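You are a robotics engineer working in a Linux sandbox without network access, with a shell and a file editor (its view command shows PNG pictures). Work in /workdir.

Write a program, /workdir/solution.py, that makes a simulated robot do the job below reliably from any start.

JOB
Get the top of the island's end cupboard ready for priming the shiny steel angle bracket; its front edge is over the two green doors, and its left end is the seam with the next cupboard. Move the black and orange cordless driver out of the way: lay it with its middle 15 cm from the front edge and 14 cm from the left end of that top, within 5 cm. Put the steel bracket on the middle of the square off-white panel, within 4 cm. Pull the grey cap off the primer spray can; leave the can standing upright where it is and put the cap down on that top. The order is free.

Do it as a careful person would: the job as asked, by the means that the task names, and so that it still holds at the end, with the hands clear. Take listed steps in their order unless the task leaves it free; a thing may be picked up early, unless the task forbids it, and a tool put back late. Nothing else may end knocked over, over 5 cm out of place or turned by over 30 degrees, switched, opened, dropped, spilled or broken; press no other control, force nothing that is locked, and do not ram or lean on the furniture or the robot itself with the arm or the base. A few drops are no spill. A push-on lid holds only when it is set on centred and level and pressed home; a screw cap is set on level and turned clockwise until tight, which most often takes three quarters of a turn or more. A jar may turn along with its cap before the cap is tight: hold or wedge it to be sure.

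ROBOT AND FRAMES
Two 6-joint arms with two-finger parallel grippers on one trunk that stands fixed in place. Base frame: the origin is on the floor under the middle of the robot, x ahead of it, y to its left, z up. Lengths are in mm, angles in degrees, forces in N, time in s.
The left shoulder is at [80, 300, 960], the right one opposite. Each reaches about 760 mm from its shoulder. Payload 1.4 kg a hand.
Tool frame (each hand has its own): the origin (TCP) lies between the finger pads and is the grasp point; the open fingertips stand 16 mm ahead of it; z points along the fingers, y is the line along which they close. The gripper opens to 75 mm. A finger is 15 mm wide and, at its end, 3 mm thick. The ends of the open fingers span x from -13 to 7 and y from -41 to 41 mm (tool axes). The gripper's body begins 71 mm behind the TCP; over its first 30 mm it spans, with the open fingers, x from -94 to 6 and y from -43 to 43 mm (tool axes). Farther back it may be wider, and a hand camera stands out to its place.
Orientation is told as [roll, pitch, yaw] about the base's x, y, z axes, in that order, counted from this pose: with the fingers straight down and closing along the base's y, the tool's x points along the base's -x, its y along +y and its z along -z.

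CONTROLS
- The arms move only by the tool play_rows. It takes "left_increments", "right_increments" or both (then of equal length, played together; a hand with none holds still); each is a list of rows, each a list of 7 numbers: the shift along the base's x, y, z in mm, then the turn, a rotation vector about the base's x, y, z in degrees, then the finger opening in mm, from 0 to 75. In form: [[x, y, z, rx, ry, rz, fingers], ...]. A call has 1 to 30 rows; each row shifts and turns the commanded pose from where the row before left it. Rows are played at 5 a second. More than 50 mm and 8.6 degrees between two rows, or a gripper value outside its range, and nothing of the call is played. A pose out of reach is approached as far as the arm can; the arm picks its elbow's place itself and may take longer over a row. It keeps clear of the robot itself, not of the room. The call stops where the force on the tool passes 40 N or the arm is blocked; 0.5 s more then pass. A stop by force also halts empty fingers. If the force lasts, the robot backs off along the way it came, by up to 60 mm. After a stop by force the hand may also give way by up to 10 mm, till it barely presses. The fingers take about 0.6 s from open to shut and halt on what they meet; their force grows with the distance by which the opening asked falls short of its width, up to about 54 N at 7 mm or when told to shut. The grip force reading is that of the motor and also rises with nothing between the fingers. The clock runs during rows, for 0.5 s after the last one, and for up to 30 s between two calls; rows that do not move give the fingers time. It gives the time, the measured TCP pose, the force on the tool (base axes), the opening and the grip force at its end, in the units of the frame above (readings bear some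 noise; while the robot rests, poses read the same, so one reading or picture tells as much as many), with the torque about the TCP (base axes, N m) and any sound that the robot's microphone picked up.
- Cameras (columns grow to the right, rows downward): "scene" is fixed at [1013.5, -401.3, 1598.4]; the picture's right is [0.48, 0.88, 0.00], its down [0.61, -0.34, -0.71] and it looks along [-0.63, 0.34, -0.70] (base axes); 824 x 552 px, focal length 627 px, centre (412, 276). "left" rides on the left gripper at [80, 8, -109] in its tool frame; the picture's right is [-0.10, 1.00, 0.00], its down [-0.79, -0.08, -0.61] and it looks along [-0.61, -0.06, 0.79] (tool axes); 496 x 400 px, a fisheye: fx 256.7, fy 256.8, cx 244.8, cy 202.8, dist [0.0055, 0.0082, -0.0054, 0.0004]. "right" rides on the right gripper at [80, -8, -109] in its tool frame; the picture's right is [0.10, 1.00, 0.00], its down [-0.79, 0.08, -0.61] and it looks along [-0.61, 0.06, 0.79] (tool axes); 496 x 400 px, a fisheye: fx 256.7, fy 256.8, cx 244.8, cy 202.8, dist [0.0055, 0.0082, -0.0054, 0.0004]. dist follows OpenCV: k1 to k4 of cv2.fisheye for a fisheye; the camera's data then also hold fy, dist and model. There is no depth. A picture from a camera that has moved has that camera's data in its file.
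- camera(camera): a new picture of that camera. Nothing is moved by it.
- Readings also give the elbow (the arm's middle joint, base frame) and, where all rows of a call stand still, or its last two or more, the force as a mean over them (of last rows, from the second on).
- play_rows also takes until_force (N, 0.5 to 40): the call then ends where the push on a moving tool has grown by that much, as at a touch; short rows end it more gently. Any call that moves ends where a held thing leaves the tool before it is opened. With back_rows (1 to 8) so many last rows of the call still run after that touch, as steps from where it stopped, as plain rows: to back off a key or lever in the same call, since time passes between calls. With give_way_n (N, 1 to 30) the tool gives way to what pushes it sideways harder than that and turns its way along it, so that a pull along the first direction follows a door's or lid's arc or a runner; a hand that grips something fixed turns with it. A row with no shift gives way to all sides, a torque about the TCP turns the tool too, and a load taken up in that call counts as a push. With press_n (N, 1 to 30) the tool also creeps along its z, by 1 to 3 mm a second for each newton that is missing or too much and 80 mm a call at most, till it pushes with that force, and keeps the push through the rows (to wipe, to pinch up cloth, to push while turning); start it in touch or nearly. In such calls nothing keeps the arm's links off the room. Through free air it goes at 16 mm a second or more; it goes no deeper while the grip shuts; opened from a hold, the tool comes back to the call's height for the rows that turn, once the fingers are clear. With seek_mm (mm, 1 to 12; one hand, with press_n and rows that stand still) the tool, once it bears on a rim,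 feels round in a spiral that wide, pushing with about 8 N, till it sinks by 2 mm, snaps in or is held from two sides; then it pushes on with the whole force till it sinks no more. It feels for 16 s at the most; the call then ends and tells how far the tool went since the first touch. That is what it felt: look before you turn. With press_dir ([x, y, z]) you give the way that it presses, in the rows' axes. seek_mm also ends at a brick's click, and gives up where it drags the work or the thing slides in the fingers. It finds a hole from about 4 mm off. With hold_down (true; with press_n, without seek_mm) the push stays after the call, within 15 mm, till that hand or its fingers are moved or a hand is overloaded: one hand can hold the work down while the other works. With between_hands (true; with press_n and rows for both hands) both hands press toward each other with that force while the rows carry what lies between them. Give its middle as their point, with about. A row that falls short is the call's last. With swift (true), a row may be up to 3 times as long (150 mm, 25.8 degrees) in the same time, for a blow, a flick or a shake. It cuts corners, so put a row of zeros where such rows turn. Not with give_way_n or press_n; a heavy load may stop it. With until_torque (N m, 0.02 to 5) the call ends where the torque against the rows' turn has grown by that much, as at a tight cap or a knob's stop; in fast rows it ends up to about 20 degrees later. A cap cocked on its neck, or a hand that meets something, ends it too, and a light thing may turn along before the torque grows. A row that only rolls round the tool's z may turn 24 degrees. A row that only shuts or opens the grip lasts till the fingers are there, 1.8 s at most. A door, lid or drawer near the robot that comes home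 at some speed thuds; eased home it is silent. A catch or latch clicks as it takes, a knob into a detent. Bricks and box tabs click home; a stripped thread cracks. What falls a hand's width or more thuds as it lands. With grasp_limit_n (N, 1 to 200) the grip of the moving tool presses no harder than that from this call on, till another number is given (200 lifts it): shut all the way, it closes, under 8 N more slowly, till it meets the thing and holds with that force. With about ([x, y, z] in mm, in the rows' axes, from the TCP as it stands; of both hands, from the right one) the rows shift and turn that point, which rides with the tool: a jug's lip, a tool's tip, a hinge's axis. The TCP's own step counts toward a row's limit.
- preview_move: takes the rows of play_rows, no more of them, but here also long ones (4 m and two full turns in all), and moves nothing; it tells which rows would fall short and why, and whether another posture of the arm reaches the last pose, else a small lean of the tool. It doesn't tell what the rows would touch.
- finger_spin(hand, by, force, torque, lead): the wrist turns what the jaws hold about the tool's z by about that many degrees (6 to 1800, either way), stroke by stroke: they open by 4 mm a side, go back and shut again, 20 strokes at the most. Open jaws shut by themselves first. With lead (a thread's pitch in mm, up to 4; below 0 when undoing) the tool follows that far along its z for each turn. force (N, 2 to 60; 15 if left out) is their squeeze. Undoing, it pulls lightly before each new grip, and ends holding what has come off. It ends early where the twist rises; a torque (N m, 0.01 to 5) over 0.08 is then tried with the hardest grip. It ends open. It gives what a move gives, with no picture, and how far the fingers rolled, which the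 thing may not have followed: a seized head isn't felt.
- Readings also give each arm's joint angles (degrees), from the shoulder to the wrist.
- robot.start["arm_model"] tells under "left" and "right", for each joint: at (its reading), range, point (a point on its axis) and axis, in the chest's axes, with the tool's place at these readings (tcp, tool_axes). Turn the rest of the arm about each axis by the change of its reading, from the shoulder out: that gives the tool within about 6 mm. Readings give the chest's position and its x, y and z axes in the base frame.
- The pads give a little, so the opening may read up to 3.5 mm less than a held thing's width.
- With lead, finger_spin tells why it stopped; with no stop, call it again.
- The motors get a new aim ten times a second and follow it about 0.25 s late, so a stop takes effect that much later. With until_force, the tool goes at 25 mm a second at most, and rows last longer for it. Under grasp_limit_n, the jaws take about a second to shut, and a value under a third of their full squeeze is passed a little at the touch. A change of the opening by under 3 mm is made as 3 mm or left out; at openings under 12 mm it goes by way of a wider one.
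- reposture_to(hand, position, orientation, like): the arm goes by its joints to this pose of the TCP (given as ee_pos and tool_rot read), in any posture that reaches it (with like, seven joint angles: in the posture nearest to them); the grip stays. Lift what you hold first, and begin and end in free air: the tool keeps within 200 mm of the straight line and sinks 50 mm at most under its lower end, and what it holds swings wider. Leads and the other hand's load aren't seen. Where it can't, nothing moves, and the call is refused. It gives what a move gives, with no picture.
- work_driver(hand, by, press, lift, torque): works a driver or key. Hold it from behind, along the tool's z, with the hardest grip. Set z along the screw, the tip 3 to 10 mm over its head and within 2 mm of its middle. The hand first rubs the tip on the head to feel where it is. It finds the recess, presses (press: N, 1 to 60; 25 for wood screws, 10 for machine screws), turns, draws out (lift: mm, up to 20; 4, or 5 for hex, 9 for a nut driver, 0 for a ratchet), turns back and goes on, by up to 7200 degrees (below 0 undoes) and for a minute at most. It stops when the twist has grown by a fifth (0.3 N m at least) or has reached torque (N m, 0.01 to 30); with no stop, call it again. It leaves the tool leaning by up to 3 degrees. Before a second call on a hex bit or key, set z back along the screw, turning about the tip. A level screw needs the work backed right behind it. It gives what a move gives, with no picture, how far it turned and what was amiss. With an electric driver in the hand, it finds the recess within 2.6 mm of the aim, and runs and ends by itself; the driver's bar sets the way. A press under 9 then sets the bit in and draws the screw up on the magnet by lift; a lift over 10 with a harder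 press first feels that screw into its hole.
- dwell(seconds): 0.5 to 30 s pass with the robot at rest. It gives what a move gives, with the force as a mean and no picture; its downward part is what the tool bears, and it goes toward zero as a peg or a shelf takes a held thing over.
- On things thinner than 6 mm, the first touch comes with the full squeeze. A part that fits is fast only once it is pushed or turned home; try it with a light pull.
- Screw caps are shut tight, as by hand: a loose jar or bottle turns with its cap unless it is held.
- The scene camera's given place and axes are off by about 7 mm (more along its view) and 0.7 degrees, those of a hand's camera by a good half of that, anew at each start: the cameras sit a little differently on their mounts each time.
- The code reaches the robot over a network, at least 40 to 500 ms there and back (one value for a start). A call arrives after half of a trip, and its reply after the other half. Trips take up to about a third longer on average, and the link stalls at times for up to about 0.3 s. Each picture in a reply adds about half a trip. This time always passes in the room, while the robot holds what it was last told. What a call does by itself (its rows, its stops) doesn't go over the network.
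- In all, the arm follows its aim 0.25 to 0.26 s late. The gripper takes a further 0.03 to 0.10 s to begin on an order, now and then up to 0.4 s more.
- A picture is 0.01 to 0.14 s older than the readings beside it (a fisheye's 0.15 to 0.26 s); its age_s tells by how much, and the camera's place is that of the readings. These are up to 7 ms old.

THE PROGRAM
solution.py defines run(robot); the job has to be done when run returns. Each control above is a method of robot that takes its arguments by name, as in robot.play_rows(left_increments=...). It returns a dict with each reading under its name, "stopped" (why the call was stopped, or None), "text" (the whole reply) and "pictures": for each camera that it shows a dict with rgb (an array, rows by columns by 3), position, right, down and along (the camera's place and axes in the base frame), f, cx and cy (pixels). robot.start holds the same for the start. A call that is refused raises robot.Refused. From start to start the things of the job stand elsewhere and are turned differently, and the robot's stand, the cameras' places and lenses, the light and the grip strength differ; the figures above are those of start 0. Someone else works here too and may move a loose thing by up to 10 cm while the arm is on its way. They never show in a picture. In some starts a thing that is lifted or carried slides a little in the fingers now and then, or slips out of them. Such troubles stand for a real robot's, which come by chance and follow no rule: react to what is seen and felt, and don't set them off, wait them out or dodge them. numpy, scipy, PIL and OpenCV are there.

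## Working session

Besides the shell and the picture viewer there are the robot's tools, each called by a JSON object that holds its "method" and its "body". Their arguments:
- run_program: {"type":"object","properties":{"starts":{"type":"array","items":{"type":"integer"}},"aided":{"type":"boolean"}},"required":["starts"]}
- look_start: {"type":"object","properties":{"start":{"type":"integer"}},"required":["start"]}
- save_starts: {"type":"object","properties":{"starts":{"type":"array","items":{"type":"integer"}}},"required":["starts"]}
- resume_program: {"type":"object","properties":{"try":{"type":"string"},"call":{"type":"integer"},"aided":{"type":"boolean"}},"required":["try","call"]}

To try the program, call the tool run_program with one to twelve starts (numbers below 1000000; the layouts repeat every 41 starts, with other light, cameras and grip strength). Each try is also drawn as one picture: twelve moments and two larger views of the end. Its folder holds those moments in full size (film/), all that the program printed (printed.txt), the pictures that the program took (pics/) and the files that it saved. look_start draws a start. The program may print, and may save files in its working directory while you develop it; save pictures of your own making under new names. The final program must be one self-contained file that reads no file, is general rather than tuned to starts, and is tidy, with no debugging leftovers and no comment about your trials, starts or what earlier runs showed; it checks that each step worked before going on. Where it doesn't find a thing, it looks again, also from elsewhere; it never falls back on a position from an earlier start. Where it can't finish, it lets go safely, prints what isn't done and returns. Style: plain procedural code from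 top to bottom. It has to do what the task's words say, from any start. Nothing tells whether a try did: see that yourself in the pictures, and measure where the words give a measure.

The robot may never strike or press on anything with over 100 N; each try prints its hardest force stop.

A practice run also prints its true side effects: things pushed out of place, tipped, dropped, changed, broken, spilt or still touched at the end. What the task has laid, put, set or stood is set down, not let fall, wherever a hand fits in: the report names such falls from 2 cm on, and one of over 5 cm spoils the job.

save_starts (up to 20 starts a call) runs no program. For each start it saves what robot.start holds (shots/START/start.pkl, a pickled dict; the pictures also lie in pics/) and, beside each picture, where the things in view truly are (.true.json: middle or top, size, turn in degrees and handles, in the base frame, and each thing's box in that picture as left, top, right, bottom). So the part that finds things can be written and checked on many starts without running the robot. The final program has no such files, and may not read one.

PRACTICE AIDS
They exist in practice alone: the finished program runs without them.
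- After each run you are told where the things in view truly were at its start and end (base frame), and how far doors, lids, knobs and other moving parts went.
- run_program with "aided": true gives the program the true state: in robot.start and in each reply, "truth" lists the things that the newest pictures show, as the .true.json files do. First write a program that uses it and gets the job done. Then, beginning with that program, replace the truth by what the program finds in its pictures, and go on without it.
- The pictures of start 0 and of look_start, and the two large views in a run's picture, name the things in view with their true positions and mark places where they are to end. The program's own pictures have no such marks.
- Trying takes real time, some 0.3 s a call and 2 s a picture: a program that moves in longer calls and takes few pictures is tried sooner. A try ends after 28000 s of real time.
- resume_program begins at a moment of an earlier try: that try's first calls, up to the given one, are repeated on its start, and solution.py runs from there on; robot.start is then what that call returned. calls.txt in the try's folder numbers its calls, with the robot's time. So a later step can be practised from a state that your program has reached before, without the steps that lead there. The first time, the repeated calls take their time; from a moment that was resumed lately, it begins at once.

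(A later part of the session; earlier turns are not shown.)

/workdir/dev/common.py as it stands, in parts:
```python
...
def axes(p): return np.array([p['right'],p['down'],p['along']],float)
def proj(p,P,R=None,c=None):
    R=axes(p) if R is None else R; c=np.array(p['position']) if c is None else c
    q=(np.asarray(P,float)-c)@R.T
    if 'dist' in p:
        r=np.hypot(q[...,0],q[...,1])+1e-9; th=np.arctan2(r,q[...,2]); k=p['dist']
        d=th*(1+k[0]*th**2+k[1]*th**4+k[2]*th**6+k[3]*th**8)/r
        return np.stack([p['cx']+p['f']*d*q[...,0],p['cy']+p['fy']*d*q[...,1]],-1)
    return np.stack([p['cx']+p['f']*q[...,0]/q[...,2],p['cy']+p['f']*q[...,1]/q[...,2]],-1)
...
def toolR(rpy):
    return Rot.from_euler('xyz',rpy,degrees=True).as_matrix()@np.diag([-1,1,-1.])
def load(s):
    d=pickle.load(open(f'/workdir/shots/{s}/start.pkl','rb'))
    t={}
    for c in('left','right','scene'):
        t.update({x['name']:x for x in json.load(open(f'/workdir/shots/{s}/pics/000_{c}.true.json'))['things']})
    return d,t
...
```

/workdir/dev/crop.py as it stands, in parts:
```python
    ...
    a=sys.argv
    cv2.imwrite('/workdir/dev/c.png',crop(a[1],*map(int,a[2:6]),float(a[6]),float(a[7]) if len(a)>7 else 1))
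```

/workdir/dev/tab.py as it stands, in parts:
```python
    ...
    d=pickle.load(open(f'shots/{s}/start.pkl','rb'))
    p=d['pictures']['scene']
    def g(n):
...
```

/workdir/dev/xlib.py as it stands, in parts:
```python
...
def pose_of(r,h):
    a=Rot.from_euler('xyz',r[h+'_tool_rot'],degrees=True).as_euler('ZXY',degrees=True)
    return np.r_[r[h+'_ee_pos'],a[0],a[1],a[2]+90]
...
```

{"method": "resume_program", "body": {"try": "004_start0", "call": 61, "aided": true}}

```text
start 0: the program ran to its end; ended at 117 s after 29 calls; force stops 0; side effects: spray paint is still touched; spray paint/cap is still touched; picture: runs/005_start0/film.png
truly, at the start (base frame, mm): cordless driver middle [389.0, 55.0, 903.0], turned -18.0 degrees; island end cupboard top top [450.0, -43.0, 870.0], turned -90.0 degrees; steel bracket middle [345.0, -161.0, 895.0], turned -94.0 degrees; primed panel middle [489.0, -254.0, 879.0], turned 89.0 degrees; spray can middle [576.0, -17.0, 959.0], turned -80.0 degrees; tool battery middle [437.0, 163.0, 908.0], turned -18.0 degrees; battery one release catch middle [491.0, 143.0, 907.0], turned to -0.0 degrees (shut 0.0, open 12.0); cordless driver trigger middle [413.0, 37.0, 902.0], slid to -0.0 (shut 0.0, open 9.0); cordless driver direction switch middle [329.0, -24.0, 899.0], slid to 0.0 (shut 0.0, open 14.0); cordless driver chuck middle [462.0, -28.0, 900.0], turned to 0.0 degrees (shut 0.0, open 360.0); lid middle [576.0, -17.0, 1043.0], turned -80.0 degrees
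truly, at the end (base frame, mm): cordless driver middle [378.0, 85.0, 903.0], turned -14.0 degrees; island end cupboard top top [450.0, -43.0, 870.0], turned -90.0 degrees; steel bracket middle [345.0, -161.0, 895.0], turned -94.0 degrees; primed panel middle [489.0, -254.0, 879.0], turned 89.0 degrees; spray can middle [577.0, -9.0, 959.0], turned -80.0 degrees; lid middle [577.0, -26.0, 1147.0], turned -83.0 degrees; cordless driver chuck middle [457.0, 7.0, 900.0], turned to 1.1 degrees (shut 0.0, open 360.0); battery one release catch middle [473.0, 180.0, 907.0], turned to -0.0 degrees (shut 0.0, open 12.0); tool battery middle [418.0, 196.0, 908.0], turned -14.0 degrees
truly, parts that move: battery one release catch turns from 0 (shut) to 12 (open) degrees: -0 at the start, -0 to -0 on the way, -0 at the end; cordless driver trigger slides from 0 (shut) to 9 (open) mm: -0 at the start, -0 to -0 on the way, -0 at the end; cordless driver direction switch slides from 0 (shut) to 14 (open) mm: 0 at the start, 0 to 0 on the way, 0 at the end; cordless driver chuck turns from 0 (shut) to 360 (open) degrees: 0 at the start, 0 to 1.2 on the way, 1.1 at the end; island inner door turns from 0 (shut) to 100 (open) degrees: 0 at the start, 0 to 0 on the way, 0 at the end
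.1  
 l t 98.0 [ 565.5    9.  1056.3  -65.     0.2   29.7] err [ 2.2 -1.2  1.3  0.   0.2 -0.3] F [-3.7, 2.7, -1.3] [-7.18, 2.95, -3.19] T [-0.06, 0.0, -0.02] w 75.0 0.2  
 l t 99.8 [ 573.3  -10.9 1046.5  -65.1    0.4   29.9] err [-0.6  1.6 -1.  -0.1  0.4 -0.1] F [-6.5, 3.2, -4.0] [-8.44, 3.94, -3.2] T [-0.02, -0.07, -0.02] w 75.0 0.0  
 l t 101.3 [ 575.8  -12.9 1048.5  -64.8   -0.1   29.9] err [ 1.9 -0.4  1.   0.2 -0.1 -0.1] F [-8.3, 3.0, -3.1] [-10.53, 4.45, -4.45] T [-0.04, -0.07, -0.01] w 75.0 0.1  
grip l t 104.2 [ 572.9  -15.  1048.4  -65.4   -0.8   30.3]  F [0.2, 0.3, 2.1] [-2.05, 1.03, 0.45] T [0.01, 0.15, -0.13] w 64.7 54.2  
   TRUE spray can [575.0, -16.0, 959.0] -80.0 1 [870.0, 1049.0] None
   TRUE lid [574.0, -16.0, 1043.0] -80.0 1 [1017.0, 1069.0] None
[-0.7 -2.9 27.5 -2.1 -3.  -0.9] [ -2.8  -2.7 -26.4  -1.3   3.4  -0.9]
pull4 l t 107.2 [ 572.7  -14.7 1049.4  -65.3   -0.9   30.4]  F [-4.6, 2.2, -5.3] [-6.14, 2.71, -6.67] T [-0.2, -0.18, -0.08] w 64.7 54.0  
pull4 r t 107.2 [577.1 -23.  969.6  69.    0.4  12.2]  F [-0.6, -0.8, 3.9] [-0.99, -1.29, 3.39] T [0.09, 0.14, -0.02] w 65.5 53.7  
   TRUE spray can [574.0, -16.0, 959.0] -80.0 1 [870.0, 1049.0] None
   TRUE lid [573.0, -16.0, 1043.0] -80.0 1 [1017.0, 1069.0] None
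pull8 l t 109.8 [ 572.9  -14.3 1050.5  -65.2   -1.    30.5]  F [0.8, -0.2, -6.2] [0.63, 0.36, -5.65] T [-0.02, -0.14, -0.09] w 64.7 53.4  
pull8 r t 109.8 [577.4 -22.1 968.4  68.9   0.6  12.2]  F [-5.0, -3.4, 5.6] [-5.38, -3.0, 6.29] T [-0.11, 0.16, -0.01] w 65.5 53.8  
   TRUE spray can [574.0, -15.0, 959.0] -80.0 0 [870.0, 1049.0] None
   TRUE lid [574.0, -15.0, 1043.0] -80.0 0 [1017.0, 1069.0] None
pull12 l t 112.4 [ 574.2  -11.4 1051.4  -65.1   -0.8   31.5]  F [-10.9, 5.1, -16.6] [-9.66, 4.64, -14.92] T [-0.2, -0.42, -0.12] w 64.7 53.8  
pull12 r t 112.4 [579.4 -18.4 967.9  69.2   1.   11.4]  F [-4.1, -1.9, 8.3] [-4.97, -2.14, 7.95] T [0.01, 0.24, 0.01] w 65.5 54.0  
   TRUE spray can [576.0, -10.0, 959.0] -80.0 1 [870.0, 1049.0] None
   TRUE lid [575.0, -11.0, 1043.0] -80.0 1 [1017.0, 1069.0] None
pull16 l t 115.0 [ 575.6  -24.  1152.   -67.1    7.3   18.1]  F [-2.0, 0.7, -1.3] [-1.12, 0.45, -1.17] T [0.0, -0.05, 0.02] w 64.7 54.2  ['heard: pop']
pull16 r t 115.0 [582.  -16.9 966.4  69.3   1.   11.1]  F [-4.6, -2.2, 11.9] [-4.16, -2.09, 11.22] T [0.01, 0.27, -0.02] w 65.5 53.8  ['heard: pop']
   TRUE spray can [577.0, -9.0, 959.0] -80.0 0 [870.0, 1048.0] None
   TRUE lid [577.0, -26.0, 1147.0] -83.0 16 [1109.0, 1184.0] None
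```

```bash
cd /workdir; cat > dev/last.sh <<'E'
#!/bin/bash
d=$(ls -d /workdir/runs/* | tail -1); echo $d; cat $d/printed.txt | sed 's/  */ /g' | cut -c1-${1:-260}
E
chmod +x dev/last.sh; dev/last.sh 330
```

```text
/workdir/runs/005_start0
every row is in reach
 r t 86.8 [564.7 -44.1 970.2 69.8 -0.1 12.3] err [-1. 1.1 -1.8 -0.2 -0.1 0.3] F [-4.5, -1.2, -0.1] [-6.46, -2.12, 0.16] T [-0.03, 0.05, 0.09] w 75.0 0.1 
 r t 88.2 [566.4 -44.1 973.3 69.7 -0.2 12. ] err [ 0.7 1.1 1.3 -0.3 -0.2 -0. ] F [1.6, 0.2, 1.2] [-5.66, -1.39, -0.18] T [-0.09, 0.03, 0.02] w 75.0 0.1 
 r t 89.9 [575.2 -23.7 971.1 70.2 -0.1 11.6] err [ 0.9 -2. -0.9 0.2 -0.1 -0.4] F [-5.0, -1.8, 0.5] [-6.16, -2.04, 0.48] T [-0.02, -0.03, 0.09] w 75.0 0.1 
 r t 91.3 [575.4 -22.5 970.3 69.7 -0.2 11.9] err [ 1.1 -0.8 -1.7 -0.3 -0.2 -0.1] F [-0.5, -1.1, 0.2] [-0.73, -0.97, -0.47] T [-0.02, -0.03, 0.04] w 75.0 0.0 
grip r t 93.7 [576.9 -22.8 970.4 69.3 -0.3 12. ] F [-3.5, -2.0, -0.4] [-3.58, -1.79, 0.08] T [0.01, -0.14, 0.06] w 65.5 54.4 
 TRUE spray can [574.0, -16.0, 960.0] -80.0 1 [869.0, 1050.0] None
 TRUE lid [573.0, -16.0, 1043.0] -80.0 1 [1017.0, 1070.0] None
 l t 96.5 [ 560.4 11. 1053.9 -64.9 -0.3 29.9] err [-2.9 0.8 -1.1 0.1 -0.3 -0.1] F [-6.1, 3.9, -3.3] [-8.68, 3.57, -4.1] T [0.02, 0.02, -0.06] w 75.0 0.1 
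 l t 98.0 [ 565.5 9. 1056.3 -65. 0.2 29.7] err [ 2.2 -1.2 1.3 0. 0.2 -0.3] F [-3.7, 2.7, -1.3] [-7.18, 2.95, -3.19] T [-0.06, 0.0, -0.02] w 75.0 0.2 
 l t 99.8 [ 573.3 -10.9 1046.5 -65.1 0.4 29.9] err [-0.6 1.6 -1. -0.1 0.4 -0.1] F [-6.5, 3.2, -4.0] [-8.44, 3.94, -3.2] T [-0.02, -0.07, -0.02] w 75.0 0.0 
 l t 101.3 [ 575.8 -12.9 1048.5 -64.8 -0.1 29.9] err [ 1.9 -0.4 1. 0.2 -0.1 -0.1] F [-8.3, 3.0, -3.1] [-10.53, 4.45, -4.45] T [-0.04, -0.07, -0.01] w 75.0 0.1 
grip l t 104.2 [ 572.9 -15. 1048.4 -65.4 -0.8 30.3] F [0.2, 0.3, 2.1] [-2.05, 1.03, 0.45] T [0.01, 0.15, -0.13] w 64.7 54.2 
 TRUE spray can [575.0, -16.0, 959.0] -80.0 1 [870.0, 1049.0] None
 TRUE lid [574.0, -16.0, 1043.0] -80.0 1 [1017.0, 1069.0] None
[-0.7 -2.9 27.5 -2.1 -3. -0.9] [ -2.8 -2.7 -26.4 -1.3 3.4 -0.9]
pull4 l t 107.2 [ 572.7 -14.7 1049.4 -65.3 -0.9 30.4] F [-4.6, 2.2, -5.3] [-6.14, 2.71, -6.67] T [-0.2, -0.18, -0.08] w 64.7 54.0 
pull4 r t 107.2 [577.1 -23. 969.6 69. 0.4 12.2] F [-0.6, -0.8, 3.9] [-0.99, -1.29, 3.39] T [0.09, 0.14, -0.02] w 65.5 53.7 
 TRUE spray can [574.0, -16.0, 959.0] -80.0 1 [870.0, 1049.0] None
 TRUE lid [573.0, -16.0, 1043.0] -80.0 1 [1017.0, 1069.0] None
pull8 l t 109.8 [ 572.9 -14.3 1050.5 -65.2 -1. 30.5] F [0.8, -0.2, -6.2] [0.63, 0.36, -5.65] T [-0.02, -0.14, -0.09] w 64.7 53.4 
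pull8 r t 109.8 [577.4 -22.1 968.4 68.9 0.6 12.2] F [-5.0, -3.4, 5.6] [-5.38, -3.0, 6.29] T [-0.11, 0.16, -0.01] w 65.5 53.8 
 TRUE spray can [574.0, -15.0, 959.0] -80.0 0 [870.0, 1049.0] None
 TRUE lid [574.0, -15.0, 1043.0] -80.0 0 [1017.0, 1069.0] None
pull12 l t 112.4 [ 574.2 -11.4 1051.4 -65.1 -0.8 31.5] F [-10.9, 5.1, -16.6] [-9.66, 4.64, -14.92] T [-0.2, -0.42, -0.12] w 64.7 53.8 
pull12 r t 112.4 [579.4 -18.4 967.9 69.2 1. 11.4] F [-4.1, -1.9, 8.3] [-4.97, -2.14, 7.95] T [0.01, 0.24, 0.01] w 65.5 54.0 
 TRUE spray can [576.0, -10.0, 959.0] -80.0 1 [870.0, 1049.0] None
 TRUE lid [575.0, -11.0, 1043.0] -80.0 1 [1017.0, 1069.0] None
pull16 l t 115.0 [ 575.6 -24. 1152. -67.1 7.3 18.1] F [-2.0, 0.7, -1.3] [-1.12, 0.45, -1.17] T [0.0, -0.05, 0.02] w 64.7 54.2 ['heard: pop']
pull16 r t 115.0 [582. -16.9 966.4 69.3 1. 11.1] F [-4.6, -2.2, 11.9] [-4.16, -2.09, 11.22] T [0.01, 0.27, -0.02] w 65.5 53.8 ['heard: pop']
 TRUE spray can [577.0, -9.0, 959.0] -80.0 0 [870.0, 1048.0] None
 TRUE lid [577.0, -26.0, 1147.0] -83.0 16 [1109.0, 1184.0] None
```

```bash
cd /workdir; python3 - <<'E'
import sys; sys.path.insert(0,'/workdir/dev')
from common import *
L=pickle.load(open('runs/005_start0/log.pkl','rb'))
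print([(i,l[1]) for i,l in enumerate(L)])
ims=[]
for i,l in enumerate(L):
    c=l[1]; im=l[2]['pictures'][c]['rgb'][:,:,::-1].copy()
    if c=='scene': im=cv2.resize(im[150:390,370:668],(496,400),interpolation=cv2.INTER_CUBIC)
    im=(255*(im/255.)**0.7).astype(np.uint8)
    cv2.putText(im,str(i),(5,25),0,0.8,(0,255,255),2)
    ims.append(im)
cv2.imwrite('dev/c.png',np.vstack([np.hstack(ims[i*4:i*4+4]) for i in range(2)]))
E
```

```text
[(0, 'right'), (1, 'right'), (2, 'left'), (3, 'scene'), (4, 'left'), (5, 'scene'), (6, 'left'), (7, 'right')]
```

View /workdir/dev/c.png

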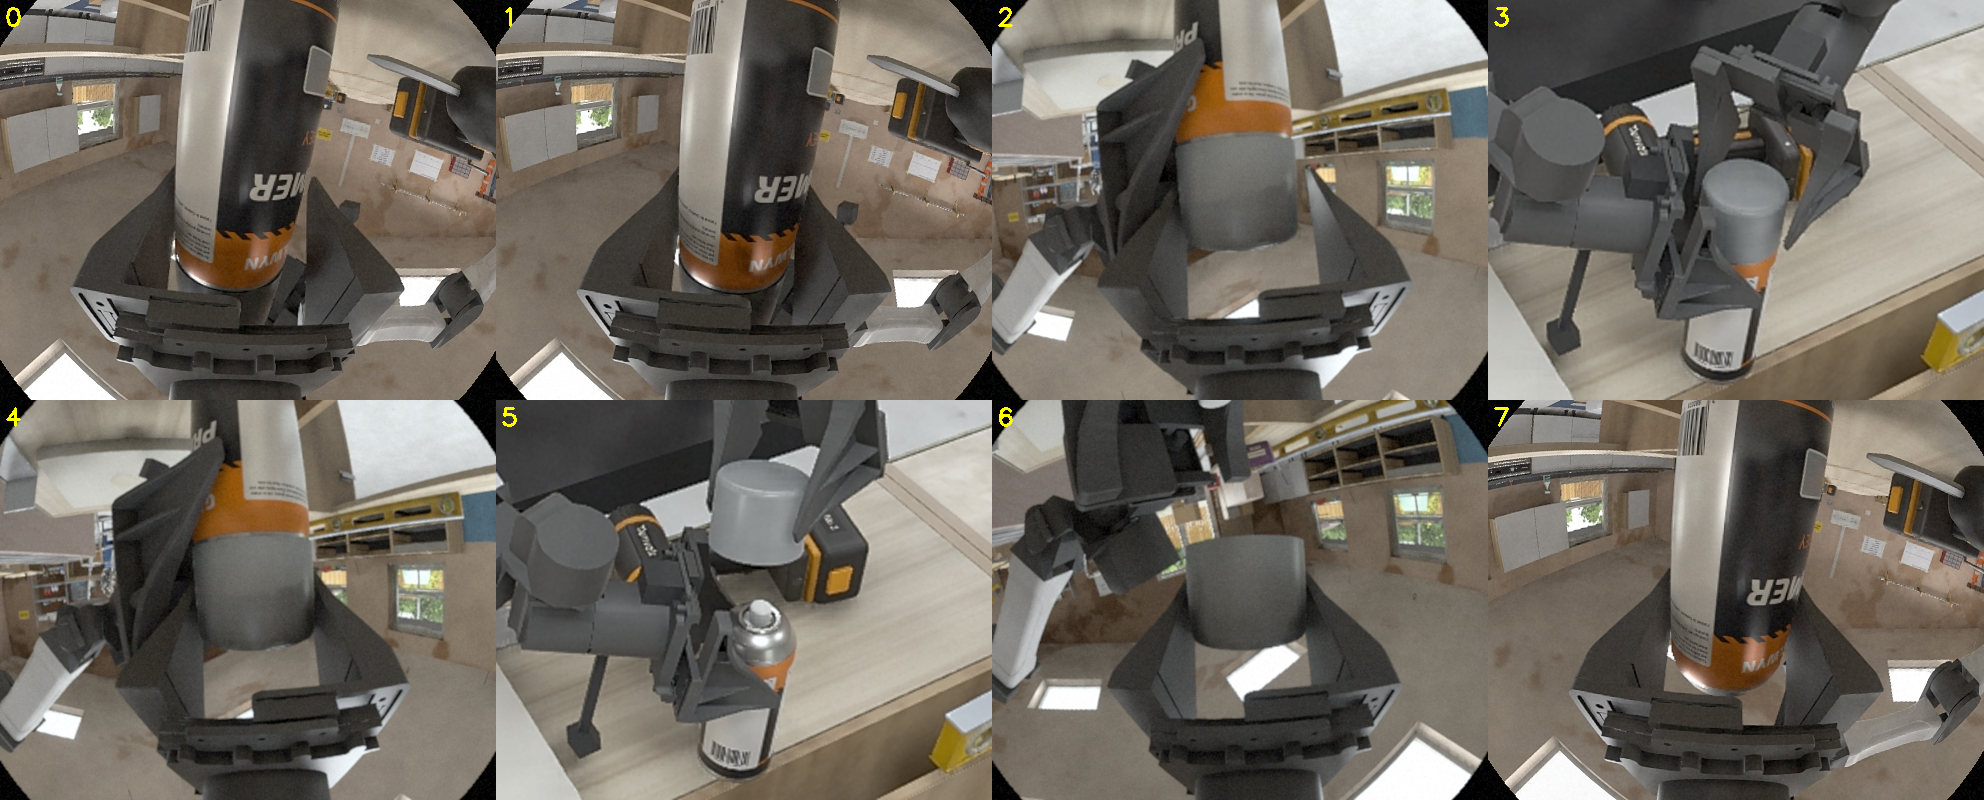

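```bash
cd /workdir; python3 - <<'E'
import sys; sys.path.insert(0,'/workdir/dev')
from common import *
k=5
out=[]
for plane in('inner','side'):
  row=[]
  for c in('left','right'):
    for sg in(1,-1):
        acc=[]
        for s in range(20):
            d,t=load(s); p=d['pictures'][c]; P=np.array(d[c+'_ee_pos']); R=toolR(d[c+'_tool_rot'])
            zs=np.arange(30,-80,-1/k)
            if plane=='inner':
                A,Z=np.meshgrid(np.arange(-70,20,1/k),zs); Q=np.stack([A,A*0+37.5*sg,Z],-1)
            else:
                A,Z=np.meshgrid(np.arange(0,90,1/k),zs); Q=np.stack([A*0+6,A*sg,Z],-1)
            u=proj(p,P+Q@R.T).astype(np.float32)
            im=cv2.remap(p['rgb'].mean(2).astype(np.float32),u[...,0],u[...,1],cv2.INTER_LINEAR)
            acc.append(np.clip((im-50)/25,0,1))
            if s==0 and sg==1 and plane=='inner': print(c,(p['position']-P)@R,(axes(p)@R).round(3)*100, p['f'],p['cx'],p['cy'])
        m=np.mean(acc,0); im=cv2.cvtColor((m*255).astype(np.uint8),cv2.COLOR_GRAY2BGR)
        a0=-70 if plane=='inner' else 0
        for v in range(a0,a0+90,10): cv2.line(im,((v-a0)*k,0),((v-a0)*k,549),(255,120,0),1); cv2.putText(im,str(v),((v-a0)*k+2,12),0,0.4,(0,0,255),1)
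        for v in range(30,-80,-10): cv2.line(im,(0,(30-v)*k),(449,(30-v)*k),(255,120,0),1); cv2.putText(im,str(v),(2,(30-v)*k-2),0,0.4,(0,0,255),1)
        row.append(im)
  out.append(np.hstack(row))
cv2.imwrite('dev/c.png',np.vstack(out))
for s in (1,5,12):
    d,t=load(s)
    for c in('left','right'):
        p=d['pictures'][c]; P=np.array(d[c+'_ee_pos']); R=toolR(d[c+'_tool_rot']); print(s,c,(p['position']-P)@R,p['f'],p['cx'],p['cy'],p['rgb'].shape,d['pictures']['scene']['rgb'].shape)
E
```

```text
left [  79.9    8.3 -108.6] [[ -9.8  99.5   0. ]
 [-78.6  -7.8 -61.3]
 [-61.   -6.   79. ]] 256.7 244.8 202.8
right [  79.6   -8.4 -110.1] [[  9.7  99.5   0.1]
 [-78.6   7.8 -61.3]
 [-61.    5.9  79. ]] 256.7 244.8 202.8
1 left [  80.4    8.4 -108.5] 256.7 244.8 202.8 (400, 496, 3) (552, 824, 3)
1 right [  79.5   -7.3 -110.7] 256.7 244.8 202.8 (400, 496, 3) (552, 824, 3)
5 left [  80.4    7.9 -108.7] 256.7 244.8 202.8 (400, 496, 3) (552, 824, 3)
5 right [  80.2   -7.  -110.3] 256.7 244.8 202.8 (400, 496, 3) (552, 824, 3)
12 left [  80.3    7.7 -108.9] 256.7 244.8 202.8 (400, 496, 3) (552, 824, 3)
12 right [  80.8   -7.8 -110.1] 256.7 244.8 202.8 (400, 496, 3) (552, 824, 3)
```

View /workdir/dev/c.png

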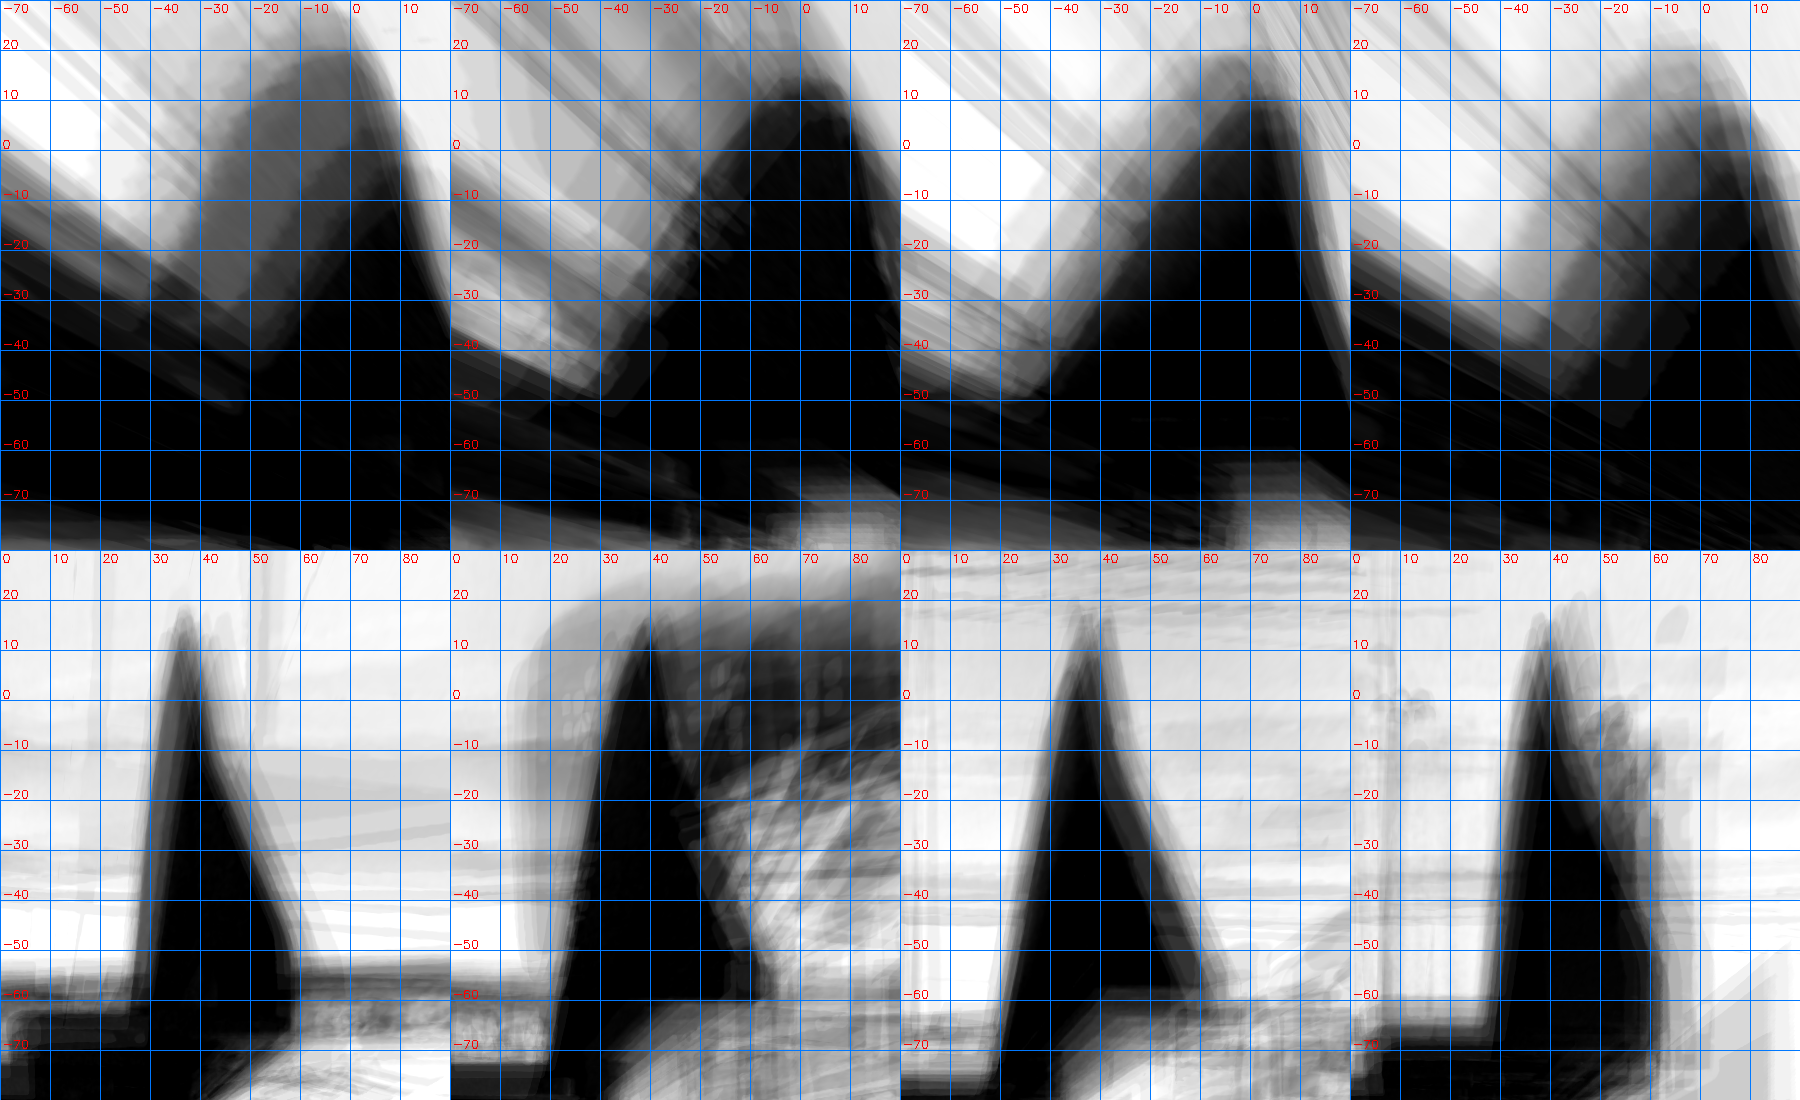

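```bash
cd /workdir; mkdir -p src; cat > src/a_head.py <<'E'
"""Readies the top of the island's end cupboard for priming a steel bracket.

The driver is laid aside, the cap is pulled off the spray can and put down, and the
bracket is set on the panel. Things are found by fitting their shapes to the edges in
the pictures: roughly with the scene camera, then finely with the hand that takes them.

Lengths are in mm, angles in degrees, forces in N.
A place of a thing is [x, y, z of its foot, yaw].
A pose of a hand is [x, y, z, yaw, roll, dip]: roll is the slope of the line along which
the fingers close, and dip turns them about that line, from level (0) to down (90).
"""
import itertools

import cv2
import numpy as np
from scipy.spatial import ConvexHull
from scipy.spatial.transform import Rotation

HANDS = ("left", "right")
UP = np.array([0.0, 0.0, 1.0])
TOP_Z, TOP_DEPTH, TOP_LENGTH = 870.0, 300.0, 836.0
PANEL_THICK, CAP_FOOT, CAP_HEIGHT, CAN_RADIUS = 18.0, 147.0, 51.0, 33.0

E
cat > src/b_shapes.py <<'E'

# ---------------------------------------------------------------- shapes

# Each paint: how its lightness and warmth stand out from the surroundings, and how much
# a contrast of any kind counts at its edge. The first row is the surroundings.
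DARK, ORANGE, GREY, LABEL, PALE, RIM, STEEL, FINGER, COVER = range(1, 10)
PAINTS = np.array([[0, 0, 0], [-2, 0, 0], [-0.3, 2, 0], [0, -3, 0.4], [0, 0, 1],
                   [1, -6, 0.3], [0, -4, 0.4], [0, -3, 0.7], [-3, 0, 0], [0, 0, 0]])


def solid(paint, points):
    """A convex solid: its paint, its corners and the planes of its faces."""
    points = np.array(points, float)
    return paint, points, np.unique(ConvexHull(points).equations.round(4), axis=0)


def box(paint, xs, ys, zs):
    return solid(paint, list(itertools.product(xs, ys, zs)))


def round_solid(paint, profile, lying_at=None):
    """A solid of (height, radius) rings: upright, or lying along x at the given y and z."""
    angles = np.linspace(0, 2 * np.pi, 24, endpoint=False)
    points = np.array([(r * np.cos(a), r * np.sin(a), h) for h, r in profile for a in angles])
    return solid(paint, points if lying_at is None else points[:, ::-1] + (0, *lying_at))


def cap_solid(foot):
    return round_solid(GREY, [(foot, 33), (foot + 47, 33), (foot + CAP_HEIGHT, 30)])


def finger_solids(width):
    """The fingers and the plate behind them, in the tool frame."""
    solids = [box(COVER, (-94, 7), (-64, 64), (-110, -55))]
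    rings = [(15, -4, 2.5), (-10, -21, 6.5), (-55, -49, 24.5)]
    for side, pair in itertools.product((1, -1), (rings[:2], rings[1:])):
        solids.append(solid(FINGER, [(x, side * (width / 2 + y), z) for z, back, thick in pair
                                     for x, y in ((6, 0), (6, thick), (back, 0), (back, 2))]))
    return solids


HEAD = (-56.5, 30)
CAN_BODY = [round_solid(LABEL, [(0, 33), (129, 33)]), round_solid(ORANGE, [(129, 33), (145, 33)])]
SHAPES = {
    "driver": [round_solid(DARK, [(-72, 28), (-66, 29.5), (40, 29.5), (55, 26), (72, 26)], HEAD),
               round_solid(DARK, [(72, 24), (100, 24), (118, 13)], HEAD),
               round_solid(ORANGE, [(-47, 31), (-40, 31)], HEAD),
               round_solid(ORANGE, [(23, 31), (30, 31)], HEAD),
               box(DARK, (-21, 16), (-30, 62), (19, 49)), box(DARK, (20, 36), (-22, 3), (25, 39)),
               box(ORANGE, (-6.5, 1.5), (-21, 49), (45, 51)),
               box(DARK, (-37, 59), (62, 81), (4, 69)), box(ORANGE, (-41, 64), (81, 89), (2, 72)),
               box(DARK, (-43, 67), (89, 145), (2, 74))],
    "bracket": [box(STEEL, (-57, 57), (-25, 25), (0, 3)), box(STEEL, (-60, -57), (-25, 25), (0, 50)),
                box(STEEL, (57, 60), (-25, 25), (0, 50))],
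    "panel": [box(RIM, (-100, 100), (-100, 100), (0, 17.5)),
              box(PALE, (-100, 100), (-100, 100), (17.5, PANEL_THICK))],
    "can": CAN_BODY + [cap_solid(145 + 2)],
    "open can": CAN_BODY + [round_solid(LABEL, [(145, 32), (156, 27), (164, 16)])],
    "cap": [cap_solid(0)],
}
# The turn after which a thing looks the same again.
SYMMETRY = {"driver": 360, "bracket": 180, "panel": 90, "can": 0, "open can": 0, "cap": 0}


def spin(yaw):
    """The matrices of turns about the vertical."""
    c, s = np.cos(np.radians(yaw)), np.sin(np.radians(yaw))
    o = np.zeros_like(c)
    return np.stack([c, -s, o, s, c, o, o, o, o + 1], -1).reshape(np.shape(yaw) + (3, 3))


def to_base(place, points):
    return np.asarray(points, float) @ spin(place[3]).T + place[:3]


def to_local(place, points):
    return (np.asarray(points, float) - place[:3]) @ spin(place[3])


def turn_matrix(vector):
    return Rotation.from_rotvec(vector, degrees=True).as_matrix()


def wrap(angle, period=360):
    return (angle + period / 2) % period - period / 2

E
cat > src/c_see.py <<'E'

# ---------------------------------------------------------------- seeing

def make_view(picture):
    """A picture made ready for fitting: its lens, pixel rays, lightness and warmth."""
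    rgb = np.log(picture["rgb"].astype(np.float32) + 16)
    view = {"at": np.array(picture["position"], float), "dist": picture.get("dist"),
            "axes": np.array([picture[k] for k in ("right", "down", "along")], float),
            "focal": np.array([picture["f"], picture.get("fy", picture["f"])], float),
            "centre": np.array([picture["cx"], picture["cy"]], float),
            "tones": np.dstack([rgb.mean(2), rgb[..., 0] - rgb[..., 2]]),
            "free": np.full(rgb.shape[:2], 1e5, np.float32)}
    flat = (np.dstack(np.indices(rgb.shape[:2])[::-1]) - view["centre"]) / view["focal"]
    if view["dist"] is None:
        rays = np.dstack([flat, np.ones(flat.shape[:2])])
    else:
        angles = np.linspace(0, 1.5, 200)
        radius = np.linalg.norm(flat, axis=2) + 1e-9
        angle = np.interp(radius, fisheye_radius(view, angles), angles)
        rays = np.dstack([flat * (np.sin(angle) / radius)[..., None], np.cos(angle)])
        view["free"][radius > 1.03] = 0
    view["rays"] = (rays / np.linalg.norm(rays, axis=2, keepdims=True)).astype(np.float32)
    view["free"][[0, -1]] = view["free"][:, [0, -1]] = 0
    return view


def fisheye_radius(view, angle):
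    k1, k2, k3, k4 = (float(k) for k in view["dist"])
    square = angle * angle
    return angle * (1 + square * (k1 + square * (k2 + square * (k3 + square * k4))))


def to_pixels(view, seen):
    """The pixels of points that are given in the camera's own axes."""
    if view["dist"] is None:
        scale = 1 / np.maximum(seen[..., 2], 1)
    else:
        off_axis = np.hypot(seen[..., 0], seen[..., 1]) + 1e-6
        scale = fisheye_radius(view, np.minimum(np.arctan2(off_axis, seen[..., 2]), 1.8)) / off_axis
    return seen[..., :2] * scale[..., None] * view["focal"].astype(seen.dtype) \
        + view["centre"].astype(seen.dtype)


def project(view, points):
    return to_pixels(view, (points - view["at"]) @ view["axes"].T)


def sample(image, pixels):
    """The image's values at a table of pixels, zero outside of it."""
    return cv2.remap(image, pixels.astype(np.float32), None, cv2.INTER_LINEAR)


def render(view, solids, place):
    """For each pixel the number of the solid that it shows (-1: none) and its distance."""
    height, width = view["free"].shape
    which = np.full((height, width), -1)
    depth = np.full((height, width), 1e5, np.float32)
    eye = to_local(place, view["at"])
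    for number, (_, points, planes) in enumerate(solids):
        pixels = project(view, to_base(place, points))
        margin = 2 + 0.15 * np.ptp(pixels, axis=0).max()
        low = np.clip(pixels.min(0) - margin, 0, (width, height)).astype(int)
        high = np.clip(pixels.max(0) + margin, 0, (width, height)).astype(int)
        window = np.s_[low[1]:high[1], low[0]:high[0]]
        rays = view["rays"][window]
        enter = np.zeros(rays.shape[:2], np.float32)
        leave = enter + 1e5
        for plane in planes:
            slope = rays @ (view["axes"] @ spin(place[3]) @ plane[:3]).astype(np.float32) + 1e-9
            reach = np.float32(-plane[:3] @ eye - plane[3]) / slope
            enter = np.where(slope < 0, np.maximum(enter, reach), enter)
            leave = np.where(slope > 0, np.minimum(leave, reach), leave)
        hit = (enter < leave) & (enter < depth[window])
        which[window][hit] = number
        depth[window][hit] = enter[hit]
    return which, depth


def hide(view, solids, place, grow):
    """Marks what lies behind the solids, and so many pixels around them, as hidden."""
    depth = render(view, solids, place)[1]
    view["free"] = np.minimum(view["free"], cv2.erode(depth, np.ones((2 * grow + 1,) * 2, np.uint8)))


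def hide_balls(view, centres, radii):
    distances = np.linalg.norm(centres - view["at"], axis=1)
    pixels = project(view, centres)
    depth = np.full_like(view["free"], 1e5)
    for i in np.argsort(-distances):
        if np.abs(pixels[i]).max() < 3000 and distances[i] > radii[i]:
            size = int(view["focal"][0] * (radii[i] + 8) / distances[i])
            cv2.circle(depth, tuple(int(v) for v in pixels[i]), size, float(distances[i] - radii[i]), -1)
    view["free"] = np.minimum(view["free"], depth)


def outline(view, solids, place, count):
    """Points on the edges that the solids would show: where each lies on the thing, its
    outward direction in the picture, and the contrast that is to be expected across it."""
    which, depth = render(view, solids, place)
    paints = np.array([paint for paint, _, _ in solids] + [0])
    shown = paints[which]
    found = []
    for step in ((0, 1), (1, 0)):
        first = np.s_[:which.shape[0] - step[0], :which.shape[1] - step[1]]
        second = np.s_[step[0]:, step[1]:]
        a, b = shown[first], shown[second]
        edge = (a != b) | ((a == STEEL) & (which[first] != which[second]))
        edge &= (a != COVER) & (b != COVER) & (a * b != ORANGE * LABEL)
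        one = np.argwhere(edge)
        other = one + step
        swap = (depth[tuple(other.T)] < depth[tuple(one.T)])[:, None]
        found.append(np.hstack([np.where(swap, other, one), np.where(swap, one, other)]))
    found = np.vstack(found)
    found = found[np.unique(np.linspace(0, len(found) - 1, min(count, len(found))).astype(int))]
    inner, outer = tuple(found[:, :2].T), tuple(found[:, 2:].T)
    offsets = np.indices((7, 7)).reshape(2, -1).T - 3
    patch = np.clip(found[:, None, :2] + offsets, 0, np.array(which.shape) - 1)
    beyond = which[patch[..., 0], patch[..., 1]] != which[inner][:, None]
    beyond &= shown[patch[..., 0], patch[..., 1]] == shown[outer][:, None]
    normals = (beyond @ offsets + 0.01 * (found[:, 2:] - found[:, :2]))[:, ::-1]
    normals /= np.linalg.norm(normals, axis=1, keepdims=True) + 1e-9
    rays = (view["rays"][inner] + view["rays"][outer]) / 2 @ view["axes"]
    points = to_local(place, view["at"] + rays * depth[inner][:, None])
    own, behind = PAINTS[shown[inner]], PAINTS[shown[outer]]
    expected = np.c_[own[:, :2] - behind[:, :2], np.maximum(own[:, 2], behind[:, 2])]
    return points, normals, expected.astype(np.float32)


def edge_strength(change, expected):
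    """How well a change of lightness and warmth across an edge suits the expected contrast."""
    signed = change[..., 0] * expected[..., 0] + change[..., 1] * expected[..., 1]
    plain = np.hypot(2.5 * change[..., 0], 4 * change[..., 1])
    return np.maximum(signed + expected[..., 2] * plain, 0)


def search(view, name, centre, shifts, yaws):
    """The likeliest few places of a thing among the given shifts from a centre and yaws."""
    blur = 3 * view["focal"][0] / np.linalg.norm(centre - view["at"])
    image = np.dstack([cv2.GaussianBlur(view["tones"], (0, 0), blur), view["free"]])
    moved = (shifts @ view["axes"].T).astype(np.float32)
    scores = np.zeros((len(yaws), len(shifts)))
    for row, yaw in enumerate(yaws):
        place = np.r_[centre, yaw]
        points, normals, expected = outline(view, SHAPES[name], place, 90)
        if len(points) < 20:
            continue
        seen = ((to_base(place, points) - view["at"]) @ view["axes"].T).astype(np.float32)
        seen = seen[:, None] + moved
        pixels, across = to_pixels(view, seen), (1.7 * blur * normals[:, None]).astype(np.float32)
        inner, outer = sample(image, pixels - across), sample(image, pixels + across)
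        visible = np.minimum(inner[..., 2], outer[..., 2]) > seen[..., 2]
        strength = np.tanh(edge_strength(inner - outer, expected[:, None]))
        scores[row] = (strength * visible).sum(0) / (0.7 * visible.sum(0) + 0.3 * len(points))
    places = []
    while len(places) < 4 and scores.max() > 0:
        row, column = np.unravel_index(scores.argmax(), scores.shape)
        places.append(np.r_[centre + shifts[column], yaws[row]])
        alike = np.abs(wrap(np.array(yaws) - yaws[row], SYMMETRY[name] or 360)) < 25
        scores[np.ix_(alike, np.linalg.norm(shifts - shifts[column], axis=1) < 20)] = 0
    return places


def tilted(view, state):
    """The view with its camera turned about the hand by the state's last two numbers."""
    turn, pivot = turn_matrix([state[4], state[5], 0]), view.get("pivot", view["at"])
    return dict(view, at=pivot + turn @ (view["at"] - pivot), axes=view["axes"] @ turn.T)


def refine(view, solids, state, prior, slack):
    """Slides a shape onto the picture's edges. The state is its place and the tilt of the
    camera; slack says how far each number may stray from the prior.
    Returns the state and how much of the outline the picture bears out (0 to 1)."""
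    state, image = np.array(state, float), cv2.GaussianBlur(view["tones"], (0, 0), 0.7)
    pixel = np.linalg.norm(state[:3] - view["at"]) / view["focal"][0]
    for reach in (*np.geomspace(np.clip(7 / pixel, 3, 9), 1.2, 4), 1.0):
        camera = tilted(view, state)
        points, normals, expected = outline(camera, solids, state[:4], 400)
        if len(points) < 20:
            return state, 0.0
        pixels = project(camera, to_base(state, points))
        distances = np.linalg.norm(to_base(state, points) - camera["at"], axis=1)
        visible = sample(view["free"], pixels[None])[0] > distances
        steps = np.arange(-int(3 * reach), int(3 * reach) + 0.1, 0.5)
        line = pixels[:, None] + steps[:, None] * normals[:, None]
        across, along = normals[:, None], normals[:, None, ::-1] * (1, -1)
        change = sum(sample(image, line - across + k * along) - sample(image, line + across + k * along)
                     for k in (-1.5, 0, 1.5)) / 3
        strength = edge_strength(change, expected[:, None])
        strength *= visible[:, None] & (sample(view["free"], line) > distances[:, None])
        pull = (strength / (strength.max(1, keepdims=True) + 0.15)) ** 2
        slopes = np.array([((project(tilted(view, state + d), to_base(state + d, points)) - pixels)
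                            * normals).sum(1) * 10 for d in np.eye(6) / 10]).T
        step = np.zeros(6)
        for _ in range(8):
            weights = pull * np.exp(-0.5 * ((steps - (slopes @ step)[:, None]) / reach) ** 2)
            total = weights.sum(1)
            trusted = slopes.T * total / (total + 0.5) * 100 / len(points) / reach ** 2
            step = np.linalg.solve(trusted @ slopes + np.diag(slack ** -2.0),
                                   trusted @ (weights @ steps / (total + 1e-9))
                                   + (prior - state) / slack ** 2)
        state += step
    on_edge = np.abs(steps - (slopes @ step)[:, None]) <= 1
    borne = np.tanh(2.5 * (strength * on_edge).max(1))
    return state, borne.sum() / (0.8 * visible.sum() + 0.2 * len(points))


def locate(view, name, centre, shifts, yaws, tilt=(0, 0)):
    """The state of the best fit of a thing around a centre, and its score."""
    prior = np.r_[centre, 0, tilt]
    by_hand = "pivot" in view
    slack = np.array([300, 300, 10, 300, 2.5, 2.5] if by_hand else [300, 300, 0.01, 300, 0.01, 0.01])
    if not SYMMETRY[name]:
        slack[3] = 0.01
    best = prior, 0.0
    for place in search(tilted(view, prior), name, centre, shifts, yaws):
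        prior[3] = place[3]
        fit = refine(view, SHAPES[name], np.r_[place, tilt], prior, slack)
        best = max(best, fit, key=lambda pair: pair[1])
    return best


def grid(xs, ys, zs=(0,)):
    return np.array(list(itertools.product(xs, ys, zs)), float)


def find_top(view):
    """The place of the top's front left corner (x along its depth) and the fit's score."""
    xs, ys = np.arange(100.0, 900, 2), np.arange(-800.0, 800, 2)
    flat = np.dstack([*np.meshgrid(xs, ys, indexing="ij"), np.full((len(xs), len(ys)), TOP_Z)])
    deep, long = int(TOP_DEPTH / 2), int(TOP_LENGTH / 2)
    rows, columns = np.arange(20, len(xs) - deep - 20), np.arange(long + 20, len(ys) - 20)
    best = None, 0.0
    for yaw in np.arange(-10, 10.1, 1.0):
        points = flat @ spin(yaw).T
        pixels = project(view, points)
        visible = sample(view["free"], pixels) > np.linalg.norm(points - view["at"], axis=2)
        visible = cv2.erode(visible.astype(np.float32), np.ones((5, 5), np.uint8))
        tones = sample(view["tones"], pixels)
        wood = np.clip(tones[..., 1] / 0.08 - 0.5, 0, 1) * np.clip((tones[..., 0] - 4.4) / 0.4, 0, 1)
        wood = cv2.blur(wood * visible, (long, deep))
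        lines = []
        for axis, size in ((0, (long // 4, 1)), (1, (1, deep - 10))):
            change = (np.roll(tones, 1, axis) - np.roll(tones, -1, axis)) * visible[..., None]
            change = np.tanh(edge_strength(cv2.blur(change, size), np.array([0, 0, 2.0])))
            lines.append(cv2.dilate(change.astype(np.float32), np.ones((3, 3), np.uint8)))
        lengthwise, crosswise = cv2.blur(lines[0], (long * 3 // 4, 1)), lines[1]
        terms = [(lengthwise, x, -long // 2, w) for x, w in ((0, 2), (deep - 4, 1), (deep, 1))]
        terms += [(crosswise, deep // 2, y, 0.8) for y in (9, 0, -9, 9 - long, -long)]
        terms += [(wood, deep // 2, -long // 2, 4)]
        score = sum(w * image[np.ix_(rows + x, columns + y)] for image, x, y, w in terms) / 12
        row, column = np.unravel_index(score.argmax(), score.shape)
        if score[row, column] > best[1]:
            best = np.r_[points[rows[row], columns[column]], yaw], float(score[row, column])
    return best


def find_mount(view, tool_at, tool_axes):
    """Where a hand's camera really sits in the tool frame, from how it sees the open fingers."""
    own = dict(view, at=(view["at"] - tool_at) @ tool_axes, axes=view["axes"] @ tool_axes)
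    slack = np.array([4, 4, 4, 0.01, 0.01, 0.01])
    fits = [refine(own, finger_solids(75), np.r_[shift, 0, 0, 0], np.zeros(6), slack)
            for shift in grid((-3, 3), (-3, 3))]
    state, score = max(fits, key=lambda pair: pair[1])
    return own["at"] - state[:3], score

E
cat > dev/build.sh <<'E'
#!/bin/bash
cd /workdir; cat src/[a-z]_*.py > dev/sol.py
E
chmod +x dev/build.sh; dev/build.sh
cat > dev/t_mount.py <<'E'
import sys,time; sys.path.insert(0,'/workdir/dev')
from common import *
import sol
from sol import *
def draw(view,solids,state,im,col=(0,255,0)):
    cam=tilted(view,state); pts,n,e=outline(cam,solids,state[:4],1500)
    for u in project(cam,to_base(state,pts)): 
        k=im.shape[1]/view['free'].shape[1]
        cv2.circle(im,(int((u[0]+.5)*k),int((u[1]+.5)*k)),0,col,-1)
if __name__=='__main__':
  ims=[]; M={'left':[],'right':[]}
  for s in range(20):
    d,t=load(s); o=''
    for c in HANDS:
        t0=time.time(); v=make_view(d['pictures'][c]); P=np.array(d[c+'_ee_pos']); R=toolR(d[c+'_tool_rot'])
        m,sc=find_mount(v,P,R); nom=(v['at']-P)@R; M[c].append(m-nom)
        o+=f'{c} {m-nom} {sc:.2f} {time.time()-t0:.1f}s  '
        if s in(0,10,12):
            im=cv2.resize(d['pictures'][c]['rgb'][:,:,::-1],None,fx=2,fy=2,interpolation=cv2.INTER_CUBIC); im=(255*(im/255.)**0.6).astype(np.uint8)
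            draw(dict(v,at=m,axes=v['axes']@R),finger_solids(75),np.zeros(6),im); ims.append(im[280:700,100:900])
    print(s,o)
  for c in M: print(np.mean(M[c],0),np.std(M[c],0))
  cv2.imwrite('dev/c.png',np.vstack([np.hstack(ims[i*2:i*2+2]) for i in range(3)]))
E
python3 dev/t_mount.py
```

```text
0 left [ 2.7 -5.1 -5.1] 0.89 0.3s  right [-1.5  0.7 -0.2] 0.89 0.3s  
1 left [ 2.  -2.9 -3.4] 0.91 0.3s  right [ 6.5 -0.7 -3.8] 0.91 0.3s  
2 left [ 2.5  4.5 -5.2] 0.79 0.3s  right [-1.1 -1.7 -3.6] 0.92 0.3s  
3 left [ 7.4 -0.3 -9.9] 0.85 0.3s  right [1.3 4.1 2.5] 0.90 0.3s  
4 left [-5.9 -2.9  5.4] 0.89 0.3s  right [-0.   3.1 -6.4] 0.92 0.3s  
5 left [-3.5  3.5 -0.8] 0.77 0.3s  right [2.8 3.4 2.7] 0.89 0.2s  
6 left [ 4.7 -0.5 -6.4] 0.89 0.3s  right [-3.   0.2  1.5] 0.91 0.2s  
7 left [ 4.6  2.8 -9. ] 0.87 0.2s  right [-3.8  3.4  1. ] 0.83 0.2s  
8 left [-0.6 -2.  -2.6] 0.91 0.3s  right [ 3.7 -1.  -8.5] 0.86 0.3s  
9 left [-0.4  3.4 -2.6] 0.91 0.2s  right [ 1.3  0.6 -6.6] 0.87 0.2s  
10 left [ 1.7  1.9 -4. ] 0.87 0.2s  right [-2.4  5.8 -4.6] 0.97 0.2s  
11 left [-2.2 -4.4  6.5] 0.75 0.2s  right [0.2 0.2 0.3] 0.99 0.2s  
12 left [-0.4  1.2 -0.1] 0.89 0.2s  right [-9.2  4.7  7. ] 0.93 0.3s  
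13 left [ 1.7  0.9 -4.2] 0.93 0.2s  right [-2.9  1.8  7.8] 0.90 0.2s  
14 left [-1.1  3.4 -6.5] 0.92 0.2s  right [ 7.6  2.4 -5.4] 0.96 0.2s  
15 left [ 0.8  1.  -5.2] 0.94 0.2s  right [ 1.4  1.7 -2.4] 0.82 0.2s  
16 left [ 1.1  1.7 -2.7] 0.83 0.2s  right [-1.5 -1.3 -1.2] 0.89 0.3s  
17 left [-1.4  2.9 -2.2] 0.79 0.2s  right [ 4.4 -2.6 -2.3] 0.83 0.2s  
18 left [-1.1  1.6 -3.3] 0.91 0.2s  right [-5.8  0.9  4.3] 0.95 0.2s  
19 left [ 0.1 -0.7 -3.4] 0.93 0.2s  right [-0.2 -2.   2.3] 0.90 0.3s  
[ 0.6  0.5 -3.2] [2.9 2.7 3.9]
[-0.1  1.2 -0.8] [3.9 2.3 4.4]
```

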